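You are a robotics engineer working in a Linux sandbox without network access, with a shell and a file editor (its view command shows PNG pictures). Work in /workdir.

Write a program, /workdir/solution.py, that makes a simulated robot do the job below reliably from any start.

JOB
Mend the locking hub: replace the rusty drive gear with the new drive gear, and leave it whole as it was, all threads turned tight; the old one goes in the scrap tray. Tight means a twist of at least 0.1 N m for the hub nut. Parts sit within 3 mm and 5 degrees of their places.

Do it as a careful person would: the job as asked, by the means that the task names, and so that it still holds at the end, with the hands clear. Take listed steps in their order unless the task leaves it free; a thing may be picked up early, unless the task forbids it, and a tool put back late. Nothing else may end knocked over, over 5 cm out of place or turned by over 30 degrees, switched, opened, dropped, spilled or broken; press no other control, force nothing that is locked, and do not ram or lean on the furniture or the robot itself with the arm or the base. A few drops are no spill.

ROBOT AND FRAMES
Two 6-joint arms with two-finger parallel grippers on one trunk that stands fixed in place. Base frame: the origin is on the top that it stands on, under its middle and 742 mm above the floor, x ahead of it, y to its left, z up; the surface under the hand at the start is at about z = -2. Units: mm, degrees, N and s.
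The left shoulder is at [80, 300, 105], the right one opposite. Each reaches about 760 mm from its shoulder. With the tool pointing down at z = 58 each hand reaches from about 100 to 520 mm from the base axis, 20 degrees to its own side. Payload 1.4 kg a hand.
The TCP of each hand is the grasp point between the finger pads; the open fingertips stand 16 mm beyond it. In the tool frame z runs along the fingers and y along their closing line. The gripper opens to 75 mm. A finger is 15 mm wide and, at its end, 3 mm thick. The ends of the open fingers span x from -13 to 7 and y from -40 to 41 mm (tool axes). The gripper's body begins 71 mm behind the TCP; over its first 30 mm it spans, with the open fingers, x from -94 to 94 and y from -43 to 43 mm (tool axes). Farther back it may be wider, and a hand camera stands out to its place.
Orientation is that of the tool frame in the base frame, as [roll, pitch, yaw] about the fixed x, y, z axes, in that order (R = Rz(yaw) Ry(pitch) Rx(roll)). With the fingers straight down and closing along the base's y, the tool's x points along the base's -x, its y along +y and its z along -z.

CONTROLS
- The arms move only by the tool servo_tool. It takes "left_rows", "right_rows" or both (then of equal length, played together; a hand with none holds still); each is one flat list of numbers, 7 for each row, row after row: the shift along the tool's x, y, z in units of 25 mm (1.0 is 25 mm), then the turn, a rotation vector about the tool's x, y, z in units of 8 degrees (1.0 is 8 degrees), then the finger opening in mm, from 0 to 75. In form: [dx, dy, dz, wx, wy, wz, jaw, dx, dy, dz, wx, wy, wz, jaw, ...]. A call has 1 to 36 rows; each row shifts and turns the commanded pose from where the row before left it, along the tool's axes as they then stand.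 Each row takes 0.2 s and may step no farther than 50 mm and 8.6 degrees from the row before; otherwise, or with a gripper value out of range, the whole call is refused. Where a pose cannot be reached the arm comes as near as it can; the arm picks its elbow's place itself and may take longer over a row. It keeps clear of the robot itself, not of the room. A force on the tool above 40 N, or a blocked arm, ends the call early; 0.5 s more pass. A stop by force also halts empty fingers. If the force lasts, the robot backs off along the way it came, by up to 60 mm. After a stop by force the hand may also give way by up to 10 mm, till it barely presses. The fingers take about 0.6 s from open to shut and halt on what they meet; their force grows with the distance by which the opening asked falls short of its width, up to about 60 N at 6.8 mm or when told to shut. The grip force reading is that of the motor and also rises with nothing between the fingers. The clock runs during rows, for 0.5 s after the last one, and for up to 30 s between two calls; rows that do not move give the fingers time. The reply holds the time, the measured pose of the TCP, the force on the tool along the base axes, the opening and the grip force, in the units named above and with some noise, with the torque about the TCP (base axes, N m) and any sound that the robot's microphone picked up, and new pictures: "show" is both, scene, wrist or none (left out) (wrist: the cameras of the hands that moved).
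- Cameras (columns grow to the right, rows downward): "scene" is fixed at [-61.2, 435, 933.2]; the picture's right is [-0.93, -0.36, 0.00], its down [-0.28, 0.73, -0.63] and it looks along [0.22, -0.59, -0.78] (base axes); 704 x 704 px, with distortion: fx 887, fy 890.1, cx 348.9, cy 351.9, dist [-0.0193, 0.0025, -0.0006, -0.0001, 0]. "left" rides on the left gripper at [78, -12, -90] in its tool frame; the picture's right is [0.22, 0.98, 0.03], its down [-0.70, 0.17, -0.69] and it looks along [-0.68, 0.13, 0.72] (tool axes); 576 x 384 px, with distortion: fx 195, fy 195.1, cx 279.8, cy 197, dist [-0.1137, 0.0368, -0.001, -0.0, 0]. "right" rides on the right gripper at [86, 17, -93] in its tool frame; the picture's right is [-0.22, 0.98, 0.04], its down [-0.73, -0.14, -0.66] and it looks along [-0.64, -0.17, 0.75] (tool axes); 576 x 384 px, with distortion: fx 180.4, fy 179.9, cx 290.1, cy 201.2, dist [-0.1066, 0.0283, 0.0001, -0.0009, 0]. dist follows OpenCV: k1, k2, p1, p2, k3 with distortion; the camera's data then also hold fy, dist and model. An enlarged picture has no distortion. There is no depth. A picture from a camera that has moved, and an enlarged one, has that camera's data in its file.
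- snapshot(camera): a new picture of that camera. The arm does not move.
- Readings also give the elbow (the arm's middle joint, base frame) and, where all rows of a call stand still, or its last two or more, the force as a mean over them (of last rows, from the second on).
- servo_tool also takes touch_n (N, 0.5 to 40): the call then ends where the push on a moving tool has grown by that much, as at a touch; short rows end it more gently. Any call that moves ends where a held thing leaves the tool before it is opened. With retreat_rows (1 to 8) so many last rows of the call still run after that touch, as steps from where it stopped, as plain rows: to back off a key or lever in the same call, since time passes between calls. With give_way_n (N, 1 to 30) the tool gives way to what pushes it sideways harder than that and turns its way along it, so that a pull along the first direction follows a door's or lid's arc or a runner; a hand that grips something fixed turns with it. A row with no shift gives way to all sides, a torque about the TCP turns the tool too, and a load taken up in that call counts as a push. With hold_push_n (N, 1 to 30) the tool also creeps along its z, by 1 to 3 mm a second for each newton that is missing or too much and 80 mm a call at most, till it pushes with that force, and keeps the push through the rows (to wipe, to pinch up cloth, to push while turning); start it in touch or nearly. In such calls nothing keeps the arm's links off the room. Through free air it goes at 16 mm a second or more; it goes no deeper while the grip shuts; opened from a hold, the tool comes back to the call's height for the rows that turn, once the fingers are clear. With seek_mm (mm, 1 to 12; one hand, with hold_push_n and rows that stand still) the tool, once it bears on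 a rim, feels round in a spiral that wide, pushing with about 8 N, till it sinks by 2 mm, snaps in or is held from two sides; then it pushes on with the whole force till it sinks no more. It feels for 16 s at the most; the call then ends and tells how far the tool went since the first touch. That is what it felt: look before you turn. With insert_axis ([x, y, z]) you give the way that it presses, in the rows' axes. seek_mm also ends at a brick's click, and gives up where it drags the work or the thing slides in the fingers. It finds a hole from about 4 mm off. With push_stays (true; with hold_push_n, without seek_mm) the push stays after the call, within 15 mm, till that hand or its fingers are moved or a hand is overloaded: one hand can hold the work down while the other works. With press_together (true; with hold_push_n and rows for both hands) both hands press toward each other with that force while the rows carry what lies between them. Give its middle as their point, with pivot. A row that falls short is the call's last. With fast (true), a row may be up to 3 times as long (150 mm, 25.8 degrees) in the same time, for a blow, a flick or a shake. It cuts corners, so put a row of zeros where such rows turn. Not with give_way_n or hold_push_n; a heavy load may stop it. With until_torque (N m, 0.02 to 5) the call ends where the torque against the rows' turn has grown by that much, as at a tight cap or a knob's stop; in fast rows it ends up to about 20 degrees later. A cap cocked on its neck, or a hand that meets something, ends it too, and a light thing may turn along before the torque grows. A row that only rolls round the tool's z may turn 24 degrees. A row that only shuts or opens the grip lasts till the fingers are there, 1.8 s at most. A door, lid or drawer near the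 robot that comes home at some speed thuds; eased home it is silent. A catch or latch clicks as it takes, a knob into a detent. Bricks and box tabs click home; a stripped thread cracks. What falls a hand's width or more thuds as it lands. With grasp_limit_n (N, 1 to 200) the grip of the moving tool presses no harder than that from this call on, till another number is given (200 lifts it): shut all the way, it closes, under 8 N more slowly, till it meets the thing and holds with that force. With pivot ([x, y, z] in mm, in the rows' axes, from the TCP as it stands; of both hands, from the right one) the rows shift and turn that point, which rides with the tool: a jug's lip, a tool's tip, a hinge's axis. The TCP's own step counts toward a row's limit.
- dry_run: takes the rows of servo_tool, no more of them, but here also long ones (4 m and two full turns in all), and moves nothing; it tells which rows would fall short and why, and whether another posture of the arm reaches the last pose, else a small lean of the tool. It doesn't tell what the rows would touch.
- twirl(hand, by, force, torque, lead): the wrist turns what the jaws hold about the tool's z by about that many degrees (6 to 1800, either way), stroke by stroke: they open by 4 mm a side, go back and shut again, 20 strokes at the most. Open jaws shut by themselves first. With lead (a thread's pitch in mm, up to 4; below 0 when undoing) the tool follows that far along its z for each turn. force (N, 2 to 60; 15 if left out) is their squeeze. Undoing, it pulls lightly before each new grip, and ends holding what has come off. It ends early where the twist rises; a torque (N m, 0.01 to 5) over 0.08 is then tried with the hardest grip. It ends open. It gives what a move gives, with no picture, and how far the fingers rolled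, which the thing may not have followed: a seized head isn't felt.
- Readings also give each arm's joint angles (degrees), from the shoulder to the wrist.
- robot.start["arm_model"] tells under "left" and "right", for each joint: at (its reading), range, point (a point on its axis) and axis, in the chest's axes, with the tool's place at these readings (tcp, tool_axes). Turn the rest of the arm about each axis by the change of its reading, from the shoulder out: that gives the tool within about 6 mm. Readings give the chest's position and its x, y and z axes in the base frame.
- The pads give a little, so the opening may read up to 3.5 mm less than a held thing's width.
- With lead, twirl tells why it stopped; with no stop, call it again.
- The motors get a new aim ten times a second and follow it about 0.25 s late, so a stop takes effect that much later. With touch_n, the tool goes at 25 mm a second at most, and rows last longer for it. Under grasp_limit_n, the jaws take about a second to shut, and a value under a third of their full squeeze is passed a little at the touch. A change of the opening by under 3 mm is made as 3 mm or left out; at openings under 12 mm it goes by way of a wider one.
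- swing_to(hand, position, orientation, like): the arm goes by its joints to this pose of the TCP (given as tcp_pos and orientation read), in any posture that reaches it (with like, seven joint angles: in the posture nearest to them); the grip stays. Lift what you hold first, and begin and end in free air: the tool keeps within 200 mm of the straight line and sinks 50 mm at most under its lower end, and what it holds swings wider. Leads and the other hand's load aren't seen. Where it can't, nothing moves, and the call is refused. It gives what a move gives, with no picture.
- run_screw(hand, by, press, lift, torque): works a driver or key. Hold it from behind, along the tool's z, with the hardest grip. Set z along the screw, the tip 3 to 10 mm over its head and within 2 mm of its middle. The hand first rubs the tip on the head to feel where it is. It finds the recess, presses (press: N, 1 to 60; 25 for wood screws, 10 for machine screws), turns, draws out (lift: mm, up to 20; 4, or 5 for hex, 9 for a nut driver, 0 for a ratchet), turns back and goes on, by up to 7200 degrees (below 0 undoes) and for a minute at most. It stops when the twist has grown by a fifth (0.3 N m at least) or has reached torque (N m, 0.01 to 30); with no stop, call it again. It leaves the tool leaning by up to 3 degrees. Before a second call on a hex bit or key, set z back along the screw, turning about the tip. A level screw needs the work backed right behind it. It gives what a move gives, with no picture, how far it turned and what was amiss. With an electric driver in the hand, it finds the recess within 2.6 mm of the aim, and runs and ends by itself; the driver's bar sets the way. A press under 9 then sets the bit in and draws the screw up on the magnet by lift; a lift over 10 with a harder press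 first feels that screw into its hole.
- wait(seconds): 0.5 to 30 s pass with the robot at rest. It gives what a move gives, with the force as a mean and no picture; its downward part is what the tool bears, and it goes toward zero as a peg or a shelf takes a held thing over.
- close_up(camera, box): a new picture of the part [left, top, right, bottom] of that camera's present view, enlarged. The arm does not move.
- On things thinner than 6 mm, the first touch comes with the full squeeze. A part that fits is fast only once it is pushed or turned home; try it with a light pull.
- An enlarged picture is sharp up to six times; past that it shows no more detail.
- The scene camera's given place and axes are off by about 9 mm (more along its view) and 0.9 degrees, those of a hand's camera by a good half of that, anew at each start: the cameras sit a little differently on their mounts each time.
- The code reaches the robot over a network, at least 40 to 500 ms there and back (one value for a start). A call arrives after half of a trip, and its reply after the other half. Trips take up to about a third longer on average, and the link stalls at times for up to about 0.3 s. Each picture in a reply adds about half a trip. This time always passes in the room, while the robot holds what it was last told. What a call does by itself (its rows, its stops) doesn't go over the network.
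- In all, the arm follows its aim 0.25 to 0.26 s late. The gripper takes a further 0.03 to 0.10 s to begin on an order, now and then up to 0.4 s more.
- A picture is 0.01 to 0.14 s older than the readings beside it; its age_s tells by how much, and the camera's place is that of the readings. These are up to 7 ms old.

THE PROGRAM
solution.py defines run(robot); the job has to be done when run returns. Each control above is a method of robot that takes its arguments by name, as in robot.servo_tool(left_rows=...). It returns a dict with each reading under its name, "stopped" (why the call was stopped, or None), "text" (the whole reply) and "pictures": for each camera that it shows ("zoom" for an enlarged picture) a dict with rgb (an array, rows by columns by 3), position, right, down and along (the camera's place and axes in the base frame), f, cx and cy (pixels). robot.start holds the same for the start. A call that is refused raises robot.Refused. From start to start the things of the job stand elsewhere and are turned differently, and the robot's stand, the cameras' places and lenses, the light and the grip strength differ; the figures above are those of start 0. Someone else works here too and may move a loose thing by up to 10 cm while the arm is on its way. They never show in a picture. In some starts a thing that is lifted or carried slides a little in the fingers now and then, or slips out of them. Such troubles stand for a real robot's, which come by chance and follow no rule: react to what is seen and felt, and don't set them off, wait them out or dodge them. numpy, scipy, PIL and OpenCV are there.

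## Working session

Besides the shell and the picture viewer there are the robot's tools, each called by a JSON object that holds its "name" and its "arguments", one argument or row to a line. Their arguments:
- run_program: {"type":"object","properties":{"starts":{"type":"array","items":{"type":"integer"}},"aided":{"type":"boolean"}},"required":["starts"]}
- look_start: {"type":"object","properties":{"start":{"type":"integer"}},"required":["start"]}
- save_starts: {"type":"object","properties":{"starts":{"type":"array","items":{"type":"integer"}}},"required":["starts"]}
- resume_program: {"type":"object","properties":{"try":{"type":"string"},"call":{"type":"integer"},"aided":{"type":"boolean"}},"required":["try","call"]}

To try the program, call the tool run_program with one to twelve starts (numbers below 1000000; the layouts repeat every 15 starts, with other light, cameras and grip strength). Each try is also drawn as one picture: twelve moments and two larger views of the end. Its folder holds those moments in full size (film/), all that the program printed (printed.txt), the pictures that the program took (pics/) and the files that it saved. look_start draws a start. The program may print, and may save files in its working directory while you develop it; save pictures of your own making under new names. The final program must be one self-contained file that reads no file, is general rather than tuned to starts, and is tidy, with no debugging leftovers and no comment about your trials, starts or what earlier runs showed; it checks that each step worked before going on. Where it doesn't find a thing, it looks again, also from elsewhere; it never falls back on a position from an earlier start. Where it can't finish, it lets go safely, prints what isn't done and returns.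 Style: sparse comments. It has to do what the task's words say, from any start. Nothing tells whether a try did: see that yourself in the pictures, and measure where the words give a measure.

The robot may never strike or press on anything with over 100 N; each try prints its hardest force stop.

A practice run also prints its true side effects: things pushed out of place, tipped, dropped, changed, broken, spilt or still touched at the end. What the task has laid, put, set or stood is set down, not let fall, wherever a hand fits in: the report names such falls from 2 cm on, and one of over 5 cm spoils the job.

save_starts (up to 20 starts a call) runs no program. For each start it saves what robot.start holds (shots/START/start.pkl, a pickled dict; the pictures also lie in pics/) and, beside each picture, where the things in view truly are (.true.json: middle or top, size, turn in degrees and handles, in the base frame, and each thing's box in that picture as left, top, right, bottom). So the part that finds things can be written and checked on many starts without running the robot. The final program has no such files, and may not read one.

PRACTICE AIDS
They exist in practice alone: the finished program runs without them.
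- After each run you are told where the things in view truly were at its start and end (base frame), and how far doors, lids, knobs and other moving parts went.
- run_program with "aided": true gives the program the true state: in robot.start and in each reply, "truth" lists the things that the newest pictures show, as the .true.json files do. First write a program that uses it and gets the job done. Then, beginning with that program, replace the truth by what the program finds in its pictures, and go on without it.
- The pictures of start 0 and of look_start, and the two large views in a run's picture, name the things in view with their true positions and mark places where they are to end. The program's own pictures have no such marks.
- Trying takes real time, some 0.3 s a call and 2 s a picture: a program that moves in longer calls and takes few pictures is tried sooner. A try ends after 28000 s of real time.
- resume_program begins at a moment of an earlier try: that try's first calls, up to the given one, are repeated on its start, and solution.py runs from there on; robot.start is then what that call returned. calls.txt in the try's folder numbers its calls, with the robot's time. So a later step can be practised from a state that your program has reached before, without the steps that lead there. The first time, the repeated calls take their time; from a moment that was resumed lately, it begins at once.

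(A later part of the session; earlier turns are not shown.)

```bash
cd /workdir/dev; ls; wc -l src/*; cat mk rel; cat src/a_vision.py src/b_models.py
```

```text
base0.py
body.pkl
caps.pkl
d1.py
devlog.py
devrun.py
ds
dv.py
e1.py
ed.py
exp1.py
exp1b.py
exp2.py
exp3.py
exp4.py
fing.pkl
fitcap.py
fitfing.py
fitgear.py
fithub.py
fithub2.py
fitkin.py
fitnut.py
fitspring.py
fitspring2.py
g1.py
g2.py
hub2.pkl
hubfit.pkl
kin.py
lg
m0.png
m1.png
m1.py
m10.py
m11.py
m12.py
m13.py
m2.py
m3.py
m4.py
m5.py
m6.py
m7.py
m8.py
m9.py
maps.py
mk
mont.py
mp.py
ms.py
mv.py
old_job.py
p1.py
rel
sd.py
sd2.py
sk.py
sm.py
src
src_028
src_033
src_035
t.png
t1.py
t2.png
t2.py
t3.py
t4.py
t5.py
t6.py
t7.py
t8.py
t9.py
tile.py
vis.py
vmap.py
w1.py
x_d1.py
x_drop.py
x_dry.py
x_dry2.py
x_dry3.py
x_look.py
x_open.py
x_wash.py
  381 src/a_vision.py
  227 src/b_models.py
  242 src/c_arm.py
  210 src/d_bench.py
  272 src/e_eyes.py
  496 src/f_job.py
 1828 total
#!/bin/bash
# mk FROM UPTO extra...
cd /workdir/dev; (cat src/*.py devlog.py; echo "FROM=$1; UPTO=$2"; cat devrun.py "${@:3}") > ../solution.py; python3 -m py_compile ../solution.py; rm -rf ../__pycache__; date
#!/usr/bin/env python3
import glob,re,ast,sys
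src=''.join(open(p).read() for p in sorted(glob.glob('/workdir/dev/src/*.py')))
src=''.join(l for l in src.splitlines(True) if not re.match(r'\s+(log|keep)\(',l))
ast.parse(src)
out=sys.argv[1] if len(sys.argv)>1 else '/workdir/solution.py'
open(out,'w').write(src)
print(out,src.count('\n'),'lines; longest',max(map(len,src.splitlines())),[w for w in ('truth','traceback','pickle','open(','SPY') if w in src])
"""Mends the locking hub: swaps the rusty drive gear for the new one and closes the hub again.

The arms read their own pose only roughly, so all fine work is steered by edge models of the
hub, its parts and the fingers, which are fitted to enlarged pictures of the hand cameras.
Lengths are in mm and angles in degrees; poses are 4x4 matrices.
"""
from collections import namedtuple
from itertools import chain

import cv2
import numpy as np
from numpy.linalg import inv, norm
from scipy.optimize import least_squares
from scipy.spatial.transform import Rotation

RNG = np.random.default_rng(0)


# ---------------------------------------------------------------- geometry

def frame(p=(0, 0, 0), w=(0, 0, 0)):
    T = np.eye(4)
    T[:3, :3] = cv2.Rodrigues(np.radians(np.asarray(w, float)))[0]
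    T[:3, 3] = p
    return T


def step(x):
    return frame(x[:3], x[3:6])


def gap(A, B):
    """Shift and turn that lead from pose A to pose B, in A's axes."""
    D = inv(A) @ B
    return np.r_[D[:3, 3], Rotation.from_matrix(D[:3, :3]).as_rotvec(degrees=True)]


def apply(T, P):
    return np.asarray(P, float) @ T[:3, :3].T + T[:3, 3]


def carried(poses, balls):
    """Balls (x, y, z, r) as they ride with each of a stack of poses."""
    middles = balls[:, :3] @ poses[:, :3, :3].swapaxes(1, 2) + poses[:, None, :3, 3]
    return np.concatenate([middles, 0 * middles[..., :1] + balls[:, 3:]], -1)


def raised(T, dz):
    return frame((0, 0, dz)) @ T


def unit(v):
    return v / (norm(v, axis=-1, keepdims=True) + 1e-12)


def spin(angle):
    return frame(w=(0, 0, angle))


def polar(r, angle):
    return r * np.array([np.cos(np.radians(angle)), np.sin(np.radians(angle))])


def bearing(v):
    return np.degrees(np.arctan2(v[1], v[0]))


def wrap(angle, period=360):
    return (angle + period / 2) % period - period / 2


def tilt(T):
    return np.degrees(np.arccos(np.clip(T[2, 2], -1, 1)))


# ---------------------------------------------------------------- pictures

ANY, BLUE, RED, GOLD, YELLOW, DARK, BRIGHT = range(7)


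def tones(rgb):
    r, g, b = np.moveaxis(rgb, -1, 0)
    light = np.log(r + g + b + 40) / 3
    warm = .6 * g + .4 * r
    return np.stack([light, (.7 * b + .3 * g - r) / (b + r + 20), (r - g) / (r + g + 20),
                     (warm - b) / (warm + b + 20), (g - b) / (g + b + 120), -light, light], -1)


class View:
    def __init__(self, pic):
        self.rgb = np.ascontiguousarray(pic["rgb"])
        self.img = cv2.GaussianBlur(self.rgb.astype(np.float32), (0, 0), 0.7)
        self.size = np.array(self.rgb.shape[1::-1])
        self.f = np.array([pic["f"], pic.get("fy", pic["f"])])
        self.c = np.array([pic["cx"], pic["cy"]])
        self.dist = np.array(pic.get("dist", np.zeros(5)), float)
        self.told = frame(pic["position"])
        axes = np.array([pic["right"], pic["down"], pic["along"]]).T
        self.told[:3, :3] = Rotation.from_matrix(axes).as_matrix()
        self.pose = self.told
        self.open, self.known_slopes = np.ones(self.rgb.shape[:2], np.uint8), {}

    def project(self, P):
        z = np.maximum(P[..., 2], 1e-3)
        x, y = P[..., 0] / z, P[..., 1] / z
        k1, k2, p1, p2 = self.dist[:4]
        r2 = np.minimum(x * x + y * y, .45 * (self.size / self.f) @ (self.size / self.f))
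        g = 1 + k1 * r2 + k2 * r2 * r2 + 2 * p1 * np.clip(y, -3, 3) + 2 * p2 * np.clip(x, -3, 3)
        return np.stack([x * g + p2 * r2, y * g + p1 * r2], -1) * self.f + self.c

    def pixels(self, points):
        return self.project(apply(inv(self.pose), points))

    def ground(self, uv, z):
        """Where the rays through these pixels meet the level z."""
        want = (np.asarray(uv, float) - self.c) / self.f
        P = np.concatenate([want, np.ones(want.shape[:-1] + (1,))], -1)
        for _ in range(12):
            r2 = (P[..., :2] ** 2).sum(-1, keepdims=True)
            slope = np.maximum(1 + 3 * self.dist[0] * r2 + 5 * self.dist[1] * r2 * r2, .8)
            P[..., :2] += (want - (self.project(P) - self.c) / self.f) / slope
        rays, eye = P @ self.pose[:3, :3].T, self.pose[:3, 3]
        return eye + rays * (z - eye[2]) / np.minimum(rays[..., 2:], -1e-3)

    def box(self, P):
        """The part of the picture that holds these points (camera frame), or None."""
        uv = self.project(P[P[:, 2] > 10])
        if not len(uv):
            return None
        low, high = np.clip([uv.min(0) - 6, uv.max(0) + 6], 0, self.size)
        return [int(x) for x in (*low, *high)] if min(high - low) >= 16 else None

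    def sample(self, uv, img=None):
        m = np.clip(uv, -1e4, 1e4).astype(np.float32)
        return cv2.remap(self.img if img is None else img, m[..., 0], m[..., 1],
                         cv2.INTER_LINEAR, borderMode=cv2.BORDER_REPLICATE)

    def shows(self, uv):
        inside = ((uv > 3) & (uv < self.size - 4)).all(-1)
        at = np.clip(uv, 0, self.size - 1).round().astype(int)
        return inside & (self.open[at[..., 1], at[..., 0]] > 0)

    def cover(self, P, margin=4):
        """Marks the hull of these points (camera frame) as hiding what lies behind it."""
        hull = cv2.convexHull(np.clip(self.project(P), -8000, 8000).astype(np.int32))
        cv2.fillConvexPoly(self.open, hull, 0)
        cv2.polylines(self.open, [hull], True, 0, 2 * margin)

    def only_golden(self):
        """Hides all but the yellow and golden patches with their surroundings."""
        g, b = self.img[..., 1], self.img[..., 2]
        hue = (g - b) / (g + b + 20)
        self.open &= cv2.dilate((hue > max(.25, np.median(hue) + .17)).astype(np.uint8), np.ones((11, 11)))

    def normals(self, T, E):
        P = apply(T, E[:, :3])
        uv = self.project(P)
        t = unit(self.project(P + .05 * E[:, 3:6] @ T[:3, :3].T) - uv)
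        return uv, np.c_[t[:, 1], -t[:, 0]]

    def edges(self, uv, n, tone, reach):
        """For each half pixel of each search line: the nearest edge's offset and its worth."""
        o = np.arange(-reach - 2.5, reach + 2.6, .5)
        line = uv[:, None] + o[None, :, None] * n[:, None]
        t = np.c_[-n[:, 1], n[:, 0]][:, None]
        c = sum(self.sample(line + k * t) for k in (-1.3, 0, 1.3)) / 3
        g = norm(c[:, 6:-2] - c[:, 2:-6], axis=2)
        before, here, after = g[:, :-2], g[:, 1:-1], g[:, 2:]
        contrast = here / np.sqrt(c[:, 5:-5].mean(2) + 30)
        worth = contrast ** 2 / (contrast ** 2 + 1.5)
        hue = np.take_along_axis(tones(c), tone[:, None, None], 2)[..., 0]
        agrees = np.clip((hue[:, 10:] - hue[:, :-10]) / .1, 0, 1)
        worth *= np.where(tone[:, None] == ANY, 1, agrees) * ((here >= before) & (here > after))
        worth *= self.shows(line[:, 5:-5]) & (worth > .2)
        place = o[5:-5] + np.clip(.25 * (before - after) / np.minimum(before - 2 * here + after, -1e-6), -.5, .5)
        k = np.arange(worth.shape[1])
        low = np.maximum.accumulate(np.where(worth > 0, k, -9999), 1)
        high = np.minimum.accumulate(np.where(worth > 0, k, 9999)[:, ::-1], 1)[:, ::-1]
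        near = np.clip(np.where(k - low < high - k, low, high), 0, k[-1])
        return np.take_along_axis(place, near, 1), np.take_along_axis(worth, near, 1)

    def slopes(self, shrink):
        """For each tone, the way in which it grows, in a picture that is smaller by that factor."""
        if shrink in self.known_slopes:
            return self.known_slopes[shrink]
        small = lambda img: cv2.resize(img, None, fx=1 / shrink, fy=1 / shrink, interpolation=cv2.INTER_AREA)
        du, dv = np.gradient(tones(cv2.GaussianBlur(small(self.img), (0, 0), 1)), axis=(1, 0))
        gain = small(self.open)[..., None] / np.sqrt(du * du + dv * dv + .025 ** 2)
        slopes = np.stack([(d * gain).astype(np.float16) for d in (du, dv)], -1)
        slopes[[0, -1]] = slopes[:, [0, -1]] = 0
        return self.known_slopes.setdefault(shrink, slopes)

    def bare(self, points):
        """Which pixels show bare table: the large, even patches of the commonest colour at these points."""
        logs = np.log(cv2.GaussianBlur(self.img, (0, 0), 1.2) + 6)
        hue, light = logs @ [[1, .5], [-1, .5], [0, -1]], logs.mean(2)
        uv = self.pixels(points[norm(points - self.pose[:3, 3], axis=1) < 3 * self.pose[2, 3]])
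        u, v = uv[self.shows(uv)].astype(int).T
        if len(u) < 20:
            return 0 * self.open
        hues, lights = (x[v, u][::len(u) // 600 + 1] for x in (hue, light))
        alike = norm(hues[:, None] - hues, axis=2) < .045
        table = alike[np.argmax(alike @ (np.exp(lights) * np.clip(hues[:, 1], .02, .2)))]
        off = norm((hue - np.median(hues[table], 0)) / (.06, .085), axis=2)
        mask = ((off < 1) & (np.hypot(*np.gradient(light)) < .06)).astype(np.uint8)
        holes = cv2.connectedComponents(1 - mask)[1]
        mask[np.bincount(holes.ravel())[holes] < 40] = 1
        mask = cv2.morphologyEx(mask * self.open, cv2.MORPH_OPEN, np.ones((5, 5)))
        patch = cv2.connectedComponents(mask)[1]
        area, offs, sums = (np.bincount(patch.ravel(), x.ravel()) for x in (mask, off, light))
        sure = (area > 800) & (np.bincount(patch[v, u], minlength=len(area)) > 10)
        return mask * (sure & (offs < .65 * area) & (sums > (np.median(lights[table]) - .35) * area))[patch]


Fit = namedtuple("Fit", "share pose")


def best(fits):
    return max(fits, key=lambda fit: fit.share)


def search_lines(shots, T, spread):
    lines = []
    for view, model in shots:
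        M = inv(view.pose) @ T
        E = model(inv(M)[:3, 3])
        uv, n = view.normals(M, E)
        seen = view.shows(uv)
        if seen.any():
            E, uv, n = E[seen], uv[seen], n[seen]
            J = np.stack([((view.project(apply(M @ step(d), E[:, :3])) - uv) * n).sum(1)
                          for d in 1e-3 * np.eye(6)], 1) * 1e3
            lines.append((view, E, uv, n, J))
    if sum(len(line[1]) for line in lines) < 12:
        return None
    J = np.vstack([line[4] for line in lines])
    reach = int(np.clip(3 * np.percentile(norm(J @ spread, axis=1), 90), 5, 70))
    found = [view.edges(uv, n, E[:, 7].astype(int), reach) for view, E, uv, n, _ in lines]
    place, worth = (np.vstack(x) for x in zip(*found))
    return J, place, worth, np.concatenate([line[1][:, 6] for line in lines]), reach


def align(shots, guess, doubt, tries=60):
    """Fits an object's pose to shots (view, edge model), and tells what share of its edges was found.

    doubt is how far the guess may be off along and about each of the object's axes. Many starting
    poses each settle on the edges nearest to them, and the one that explains most edges wins.
    """
    doubt = np.asarray(doubt, float)
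    T = guess
    for width, count in ((1, tries), (.4, tries // 2), (.15, tries // 3), (0, 1)):
        lines = search_lines(shots, T, np.diag(doubt * width))
        if lines is None:
            return Fit(0., guess)
        J, place, worth, weight, reach = lines
        rows, JJ = np.arange(len(J)), (J[:, :, None] * J[:, None]).reshape(len(J), 36)
        home = gap(T, guess)
        scale = width * np.linspace(0, 1.3, max(count, 1))[:, None]
        X = RNG.normal(size=(len(scale), 6)) * doubt * scale
        blur = np.maximum(1, width * np.median(norm(J * doubt, axis=1)) * RNG.uniform(.1, .8, scale.shape))
        for cooled in np.r_[np.linspace(0, 1, 8), 1, 1]:
            sigma = blur ** (1 - cooled) * .8 ** cooled
            at = X @ J.T
            k = np.clip(np.round(2 * (at + reach)).astype(int), 0, 4 * reach)
            target, value = place[rows, k], worth[rows, k] * weight
            w = value / (1 + ((target - at) / sigma) ** 2) ** 2 / sigma ** 2
            info = (w @ JJ).reshape(-1, 6, 6)
            X = np.linalg.solve(info + np.diag(doubt ** -2), ((w * target) @ J + home / doubt ** 2)[..., None])[..., 0]
        support = (value * np.exp(-.5 * ((target - X @ J.T) / .8) ** 2)).sum(1)
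        winner = np.argmax(support - .5 * (((X - home) / doubt) ** 2).sum(1))
        T = T @ step(X[winner])
    return Fit(support[winner] / max(weight.sum(), 50), T)


def scan(view, model, guesses, reach, pitch, count=5):
    """Slides each guess over a level grid; returns the best few placements."""
    to_camera = inv(view.pose)
    ticks = pitch * np.arange(-np.ceil(reach / pitch), np.ceil(reach / pitch) + 1)
    shifts = np.stack([*np.meshgrid(ticks, ticks), 0 * ticks + 0 * ticks[:, None]], -1).reshape(-1, 3)
    shrink = np.clip(.55 * pitch * view.f[0] / max(apply(to_camera, guesses[0][:3, 3])[2], 50), 1, 16)
    shrink = 2 ** (round(3 * np.log2(shrink)) / 3)
    slopes, found = view.slopes(shrink), []
    for guess in guesses:
        M = to_camera @ guess
        E = model(inv(M)[:3, 3])
        E = E[np.linspace(0, len(E) - 1, min(len(E), 150)).astype(int)]
        n, tone = view.normals(M, E)[1], E[:, 7].astype(int)
        uv = view.project(apply(M, E[:, :3]) + (shifts @ to_camera[:3, :3].T)[:, None])
        at = np.clip((uv + .5) / shrink, 0, np.array(slopes.shape[1::-1]) - 1).astype(int)
        slope = slopes[at[..., 1], at[..., 0], tone]
        across, along = (slope * n).sum(-1), (slope * n[:, ::-1] * (1, -1)).sum(-1)
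        score = (across * np.where(tone == ANY, across, abs(across)) - along ** 2 / 2) @ E[:, 6] / E[:, 6].sum()
        peaks = np.flatnonzero(score >= cv2.dilate(score.reshape(len(ticks), -1), np.ones((3, 3))).ravel())
        found += [Fit(score[i], frame(shifts[i]) @ guess) for i in peaks[np.argsort(-score[peaks])[:count]]]
    return sorted(found, key=lambda fit: -fit.share)[:count]
< truncated lines 401-412 >
...np.diff(V, axis=0)
    P = V[:-1, None] + legs[:, None] * ((np.arange(n) + .5) / n)[:, None]
    return np.c_[P.reshape(-1, 3), np.repeat(unit(legs), n, 0)]


def ring(r, z, n, c=(0, 0)):
    a = (np.arange(n) + .5) * 2 * np.pi / n
    return np.c_[c[0] + r * np.cos(a), c[1] + r * np.sin(a), 0 * a + z, -np.sin(a), np.cos(a), 0 * a]


def polygon(r, z, sides, n, c=(0, 0), phase=0):
    """A regular polygon whose sides lie r from its middle."""
    x, y = polar(r / np.cos(np.pi / sides), phase + (np.arange(sides + 1) - .5) * 360 / sides)
    return stroke(np.c_[c[0] + x, c[1] + y, 0 * x + z], n)


def oblong(a, b, z, n):
    return stroke([[a, -b, z], [a, b, z], [-a, b, z], [-a, -b, z], [a, -b, z]], n)


def star(flank, z, count, n):
    """A loop of equal teeth, from the points (distance out, half width) of one flank."""
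    tooth = [(r, -w, z) for r, w in flank] + [(r, w, z) for r, w in flank[::-1]]
    V = np.vstack([apply(spin(i * 360 / count), tooth) for i in range(count)])
    return stroke(np.r_[V, V[:1]], n)


def outline(loop, profile, eye):
    """Level parts of the silhouette of a convex stack of loops, given from the bottom up as (r, z)."""
    E = [loop(r, z) for r, z in profile]
    out = np.c_[E[0][:, 4], -E[0][:, 3]]
    faces = [np.full(len(out), eye[2] < profile[0][1])]
    for i, e in enumerate(E):
        dr, dz = np.subtract(profile[i + 1], profile[i]) if i + 1 < len(E) else (-1, 0)
        d = eye - e[:, :3]
        faces.append((d[:, :2] * out).sum(1) * dz - d[:, 2] * dr > 0)
    return np.vstack([e[faces[i] != faces[i + 1]] * (1 if eye[2] > e[0, 2] else BACKWARDS) for i, e in enumerate(E)])


def flanks(r, z0, z1, n, eye, c=(0, 0)):
    """The two upright silhouette lines of a cylinder."""
    d = eye[:2] - c
    half = np.degrees(np.arccos(min(r / (norm(d) + 1e-9), 1)))
    a, b = c + polar(r, bearing(d) + half), c + polar(r, bearing(d) - half)
    return np.vstack([stroke([[*a, z0], [*a, z1]], n), stroke([[*b, z1], [*b, z0]], n)])


def mark(E, tone=ANY, weight=1.):
    return np.c_[E, np.full(len(E), weight), np.full(len(E), tone)]


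def drum(r, z0, z1, tone):
    """A rough model: the silhouette of an upright cylinder."""
    return lambda eye: mark(np.r_[outline(lambda r, z: ring(r, z, 28), [(r, z0), (r, z1)], eye),
                                  flanks(r, z0, z1, 2, eye)], tone)


def unhidden(parts, eye, posts):
    """Drops the samples that lie behind upright cylinders (x, y, r, z0, z1)."""
    E = np.vstack(parts)
    d = eye - E[:, :3]
    dz = np.where(abs(d[:, 2]) < 1e-6, 1e-6, d[:, 2])
    keep = np.ones(len(E), bool)
    for x, y, r, z0, z1 in posts:
        ta, tb = (z0 - E[:, 2]) / dz, (z1 - E[:, 2]) / dz
        t0, t1 = np.maximum(np.minimum(ta, tb), 0), np.minimum(np.maximum(ta, tb), 1)
        q = E[:, :2] - (x, y)
        t = np.clip(-(q * d[:, :2]).sum(1) / ((d[:, :2] ** 2).sum(1) + 1e-9), t0, t1)
        keep &= (t1 <= t0) | (norm(q + t[:, None] * d[:, :2], axis=1) >= r)
    return E[keep]


def scaled(model, s, **options):
    return lambda eye: model(eye / s, **options) * [s, s, s, 1, 1, 1, 1, 1]


# Sizes of the hub and its parts at scale 1. Each frame has its origin under the thing's middle.
STUD_CIRCLE, STUD_TOP, STUD_ANGLES = 37., 117.2, (0, 120, 240)
BODY_TOP, GEAR_SEAT, SPRING_SEAT, SHAFT_TOP, CAP_TOP = 53., 54.8, 78.2, 93.4, 103.
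NUT_HEIGHT, PITCH, THREAD_TOP = 11., 1.25, 112.5


def finger_edges(eye, jaw):
    outer = [[5.55, 24.2, -50.9], [5.75, 14, -26.9], [5.6, 7.77, -11.73], [5.62, 3, 15]]
    tip = [[6.38, 2.3, 14.66], [6.38, 1.1, 14.66]]
    back = [[5.6, 0, 15.3], [-5.17, 0, 15.4], [-17.3, 0, 1.9], [-31.1, .96, -13.3], [-44.9, 1.88, -28.6]]
    front = [[5.6, 0, 15.3], [5.6, 0, 2], [5.6, 2.28, -35]]
    parts = []
    for side in (1, -1):
        E = np.vstack([stroke(outer, 10), stroke(tip, 4), stroke(back if side * eye[1] < jaw / 2 else front, 8)])
        E[:, 1] += jaw / 2
        parts.append(E * [1, side, 1, side, 1, side])
    return mark(np.vstack(parts), DARK)


def finger_hulls(jaw):
    tip = [[6, 0, 15.5], [6, 3, 15.5], [-5.5, 0, 15.5], [6, 8, -12], [6, .5, -12], [-30, .5, -12]]
    root = [[6, 8, -12], [6, .5, -12], [-30, .5, -12], [6, 25, -52], [6, 25, -71], [6, 2, -71], [-80, 2, -71]]
    hulls = [(np.array(h) + [0, jaw / 2, 0]) * [1, side, 1] for h in (tip, root) for side in (1, -1)]
    return hulls + [np.array([[x, y, z] for x in (-80, -10) for y in (-70, 70) for z in (-55, -100)])]


def hand_balls(jaw):
    back = stroke([[-4.6, 1, 15], [-17, 1, 1.5], [-44, 3, -29], [-70, 5, -58]], 5)[:, :3]
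    front = stroke([[4.6, 2, 15], [4.6, 6.8, -12], [4.6, 23, -51], [-60, 23, -66]], 5)[:, :3]
    side = stroke([[-4, 2, 15], [-14, 6, -12], [-30, 21, -51]], 4)[:, :3]
    finger = np.insert(np.vstack([[[4.6, 1.5, 14.5], [-4.2, 1.5, 14.5]], back, front, side]), 3, 1, axis=1)
    body = [[x, y, -91, 22] for x in (-72, -44, -16) for y in (-24, 24)]
    body += [[20, 0, -90, 16], [50, 0, -90, 16], [-44, 0, -135, 40], [-44, 0, -180, 40]]
    return np.vstack([(finger + [0, jaw / 2, 0, 0]) * [1, way, 1, 1] for way in (1, -1)] + [body])


def hub_edges(eye, capped=True, dial=False):
    parts = [mark(outline(lambda r, z: polygon(r, z, 4, 25), [(93.5, 0), (95, 1.4), (95, 4.4), (93.5, 5.9)], eye), BLUE),
             mark(outline(lambda r, z: ring(r, z, 80), [(80.4, 6), (81.9, 7.4), (81.9, 16.5), (80.4, 18)], eye)
                  * BACKWARDS, BLUE),
             mark(ring(48, 52.45, 40), ANY, .5)]
    parts += [mark(polygon(4, 11.7, 6, 1, polar(115.9, a)), BRIGHT) for a in range(45, 360, 90)]
    parts += [mark(ring(4.7, 46.25, 14, polar(68, a)), BRIGHT) for a in range(30, 360, 60)]
    parts += [mark(ring(2.7, STUD_TOP, 16, polar(STUD_CIRCLE, a)), BRIGHT) for a in STUD_ANGLES]
    posts = [(0, 0, 80, 8, 16), (0, 0, 47, 18, 52.4)] + [(*polar(68, a), 6.5, 18, 44) for a in range(30, 360, 60)]
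    if dial:
        parts.append(mark(ring(23.8, 104.4, 40), RED, .5))
    if capped:
        posts += [(0, 0, 32, 55, 103)] + [(0, y, 7.5, 106, 124) for y in (-12, 0, 12)]
        posts += [(*polar(STUD_CIRCLE, a), 11, 55, 114) for a in STUD_ANGLES]
    else:
        posts += [(0, 0, 24, 55, 100)] + [(*polar(STUD_CIRCLE, a), 5, 55, 114) for a in STUD_ANGLES]
    return unhidden(parts, eye, posts)


def hub_rough(eye):
    parts = [mark(polygon(95, 3, 4, 12), BLUE), mark(ring(82, 12, 36) * BACKWARDS, BLUE), mark(ring(24, 105, 24), RED)]
    return unhidden(parts, eye, [(0, 0, 47, 18, 100)])


def nut_edges(eye):
    top, posts = ring(6.32, NUT_HEIGHT, 30), [(0, 0, 8.3, 0, 1)]
    flange = mark(outline(lambda r, z: ring(r, z, 30), [(8.62, .3), (8.62, 1)], eye), GOLD)
    if eye[2] > NUT_HEIGHT:
        parts = [mark(top), mark(ring(4.26, NUT_HEIGHT, 24) * BACKWARDS, GOLD)]
    else:
        parts = [mark(top[top[:, :2] @ eye[:2] > 0] * BACKWARDS, GOLD)]
    if eye[2] < 0:
        parts.append(mark(ring(4.26, 0, 24), ANY, .6))
    for a in range(30, 390, 60):
        corner = polar(7.48, a)
        if max(polar(1, a + side) @ (eye[:2] - corner) for side in (30, -30)) > 0:
            parts.append(mark(stroke([[*corner, 2.2], [*corner, 9.8]], 8)))
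    return np.r_[unhidden([flange], eye, [(0, 0, 7.3, 2, NUT_HEIGHT)]), unhidden(parts, eye, posts)]


def cap_edges(eye):
    parts = [mark(outline(lambda r, z: ring(r, z, 50), [(23.8, 49.8), (23.8, 51.8)], eye), RED),
             mark(ring(29.7, 48.7, 50), ANY, .7),
             mark(outline(lambda r, z: oblong(5.9 + r, 15.95 + r, z, 6), [(0, 51), (0, 66.2), (-1.5, 67.7)], eye))]
    posts = [(0, 0, 29, 3, 46)] + [(0, y, 4.5, 52, 66) for y in range(-10, 11, 5)]
    for tube in polar(STUD_CIRCLE, STUD_ANGLES).T:
        parts += [mark(flanks(9.76, 5, 47, 10, eye, tube)), mark(ring(9.76, 49.7, 20, tube)), mark(ring(5.6, 49.7, 14, tube))]
        posts.append((*tube, 8.8, 2, 48))
    return unhidden(parts, eye, posts)


def spring_edges(eye):
    turned = np.arange(-72, 1) * 22.5
    coil = np.c_[polar(18, turned + 90).T, 14.6 + 2.83 * turned / 360]
    E, wire = stroke(coil, 3), stroke(coil, 7)[:, :3] - eye
    side = np.c_[1.55 * unit(np.cross(E[:, 3:], eye - E[:, :3])), 0 * E[:, 3:]]
    rays = unit(np.r_[E + 1.5 * side, E - 1.5 * side][:, :3] - eye)
    clear = ((wire ** 2).sum(1) - (rays @ wire.T) ** 2).min(1) > 4
    return mark(np.r_[E + side, (E - side) * BACKWARDS][clear], YELLOW)


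GEAR_FACE = np.r_[star([(19.2, 2.15), (20.37, 1.13), (22.6, .41)], 21, 18, 1),
                  star([(15.55, 3.97), (13.59, 1.63)], 21, 6, 4) * BACKWARDS]
GEAR_FOOT = star([(18.93, 2.52), (23.84, 1.04)], 2.5, 18, 2)
GEAR_RIDGES = np.vstack([stroke(apply(spin(a), [[23.84, w, 3], [23.84, w, 18]]), 7)
                         for a in range(0, 360, 20) for w in (-1.04, 1.04)])


def gear_edges(eye):
    if eye[2] < 10.5:
        return gear_edges(eye * (1, -1, -1) + (0, 0, 21)) * (1, -1, -1, 1, -1, -1, 1, 1) + (0, 0, 21, 0, 0, 0, 0, 0)
    facing = lambda E: E[(unit(E[:, :2]) * unit(eye[:2] - E[:, :2])).sum(1) > .3]
    steep = np.clip((eye[2] - 21) / norm(eye) / .4, .08, 1)
    ridges = [mark(facing(GEAR_RIDGES), ANY, 1 - steep), mark(flanks(23.4, 3, 18, 12, eye), ANY, 1 - steep)]
    return np.vstack([mark(GEAR_FACE, ANY, steep), mark(facing(GEAR_FOOT), ANY, .5)] + ridges * bool(steep < 1))


def washer_edges(eye):
    E = outline(lambda r, z: ring(r, z, 130), [(23, .3), (23, 4.2)], eye)
    return mark(E[E[:, :2] @ eye[:2] > 0])


def gear_rough(eye):
    if abs(eye[2] - 21) < .25 * norm(eye):
        return drum(23, 2, 19, BLUE)(eye)
    return mark(np.r_[ring(20.3, 21, 24), ring(14.6, 21, 20) * BACKWARDS], BLUE)


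# A solid is (x, y, half length, half width, rounding, top). grips gives the width for each heading of
# the hand and high the fingertips' height there; waist is where a tumbled thing is taken, wall a ring's
# thickness, and entry the height in the hub at which the fit begins.
Kind = namedtuple("Kind", "name solids edges rough period grips high waist wall lean force entry", defaults=[None] * 10)

HUB = Kind("hub", [(0, 0, 95, 95, 0, 6), (0, 0, 0, 0, 82, 18), (0, 0, 0, 0, 48, BODY_TOP), (0, 0, 0, 0, 13, SHAFT_TOP)]
           + [(*polar(115.9, a), 0, 0, 6, 12) for a in range(45, 360, 90)]
           + [(*polar(68, a), 0, 0, 6.5, 47) for a in range(30, 360, 60)]
           + [(*polar(STUD_CIRCLE, a), 0, 0, 4, STUD_TOP) for a in STUD_ANGLES], hub_edges, hub_rough, 90)
NUT = Kind("nut", [(0, 0, 0, 0, 8.7, NUT_HEIGHT)], nut_edges, drum(8, 0, 10, GOLD), 60,
           dict.fromkeys(range(0, 360, 60), 12.6), high=4.6, waist=3, lean=0, force=40, entry=STUD_TOP)
CAP = Kind("cap", [(0, 0, 0, 0, 30, 50), (0, 0, 0, 0, 24, 52), (0, 0, 6, 16, 0, 68)]
           + [(*polar(STUD_CIRCLE, a), 0, 0, 10, 50) for a in STUD_ANGLES], cap_edges, drum(23.8, 50, 52, RED), 360,
           {90: 12, 270: 12, 0: 32, 180: 32}, high=56.5, waist=62, lean=20, force=200, entry=STUD_TOP)
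SPRING = Kind("spring", [(0, 0, 0, 0, 19.6, 16.4)], spring_edges, drum(19.5, 2, 14, YELLOW), 360,
              dict.fromkeys(STUD_ANGLES, 39), high=4.5, waist=8, wall=3, lean=0, force=30, entry=SHAFT_TOP)
NEW_GEAR = Kind("new gear", [(0, 0, 0, 0, 23.8, 21)], gear_edges, gear_rough, 60,
                dict.fromkeys(range(0, 360, 20), 46), high=9, waist=11.5, wall=8, lean=0, force=200, entry=SHAFT_TOP)
OLD_GEAR = NEW_GEAR._replace(name="rusty gear", rough=drum(23, 2, 20, RED))
WASHER = Kind("washer", [(0, 0, 0, 0, 23, 4.2)], washer_edges, period=0)


def tray_kind(a, b):
    walls = [(x * (a - 3), 0, 0, b - 3, 3, 31) for x in (-1, 1)] + [(0, y * (b - 3), a - 3, 0, 3, 31) for y in (-1, 1)]
    return Kind("scrap tray", [(0, 0, a, b, 0, 3)] + walls)


class Thing:
    def __init__(self, kind, pose, size=1., seat=None):
        self.kind, self.name, self.pose, self.seat, self.lost = kind, kind.name, pose, seat, False
        self.resize(size)

    def resize(self, size):
        self.size, S = size, size * np.array(self.kind.solids, float)
        self.shape, self.radius, self.height = S, (norm(S[:, :2], axis=1) + norm(S[:, 2:4], axis=1) + S[:, 4]).max(), S[:, 5].max()

    @property
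    def at(self):
        return self.pose[:3, 3]

    @property
    def yaw(self):
        return bearing(self.pose[:2, 0])

    @property
    def middle(self):
        return apply(self.pose, (0, 0, self.height / 2))

    @property
    def top(self):
        return apply(self.pose, self.hull())[:, 2].max()

    @property
    def tumbled(self):
        return tilt(self.pose) > 9

    def model(self, **options):
        return scaled(self.kind.edges, self.size, **options)

    def spot(self, z, r=0., angle=0.):
        return self.pose @ frame(self.size * np.r_[polar(r, angle), z])

    def hull(self, margin=0.):
        return np.vstack([ring(self.radius + margin, z, 12)[:, :3] for z in (0, self.height)])

    def solids(self):
        S = self.shape
        middles = apply(self.pose, np.c_[S[:, :2], S[:, 5]])
        if self.tumbled:
            return np.array([[*self.middle[:2], 0, 0, self.radius, self.top, 0]])
        return np.c_[middles[:, :2], S[:, 2:5], middles[:, 2], np.full(len(S), self.yaw)]

    def grasps(self):
        """The tool's poses in this thing's frame for taking it, each with its width and its merit."""
        kind = self.kind
        return [(hand((0, 0, kind.high * self.size), a, lean) @ frame((0, 0, -TIP)), width * self.size, -width - abs(lean))
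                for a, width in kind.grips.items() for lean in (kind.lean, 25, -28)]

    def rescues(self):
        """The same for a thing that has tumbled or is hemmed in: the fingers close level, from any side."""
        kind, axis, options = self.kind, self.pose[:3, 2], []
        headings = bearing(axis) + np.arange(0, 360, 30 if abs(axis[2]) > .85 else 90)
        tools = [hand(self.spot(kind.waist)[:3, 3], a, lean) for a in headings for lean in range(-36, 37, 9)]
        for grasp in inv(self.pose) @ tools @ frame((0, 0, min(.4 * self.radius, 6) - TIP)):
            x, y, z = abs(grasp[:3, 1])
            if z < .4:
                width = self.size * (12 * x + 32 * y) if kind is CAP else 2 * self.radius - 2
                merit = 2 * min(tilt(grasp), 150) + .3 * tilt(grasp) - width - 400
                options.append((grasp, width, merit))
                if kind.wall and tilt(grasp) > 160:
                    options.append((grasp @ frame((0, self.radius - kind.wall / 2, 0)), kind.wall, merit - 40))
            elif z > .9 and kind is not CAP:
                options.append((grasp, self.height, tilt(self.pose @ grasp) - 450))
        return options

    def lies(self, middle, tilts):
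        """Poses of this thing with its middle at this point, for each tilt toward so many sides."""
        return [frame(middle, (0, 0, side)) @ frame(w=(0, angle, 0)) @ frame((0, 0, -self.height / 2))
                for angle, sides in tilts.items() for side in np.arange(sides) * 360 / sides]

    def seats(self):
        return np.array([self.seat @ spin(a) for a in range(0, 360, self.kind.period)])
```

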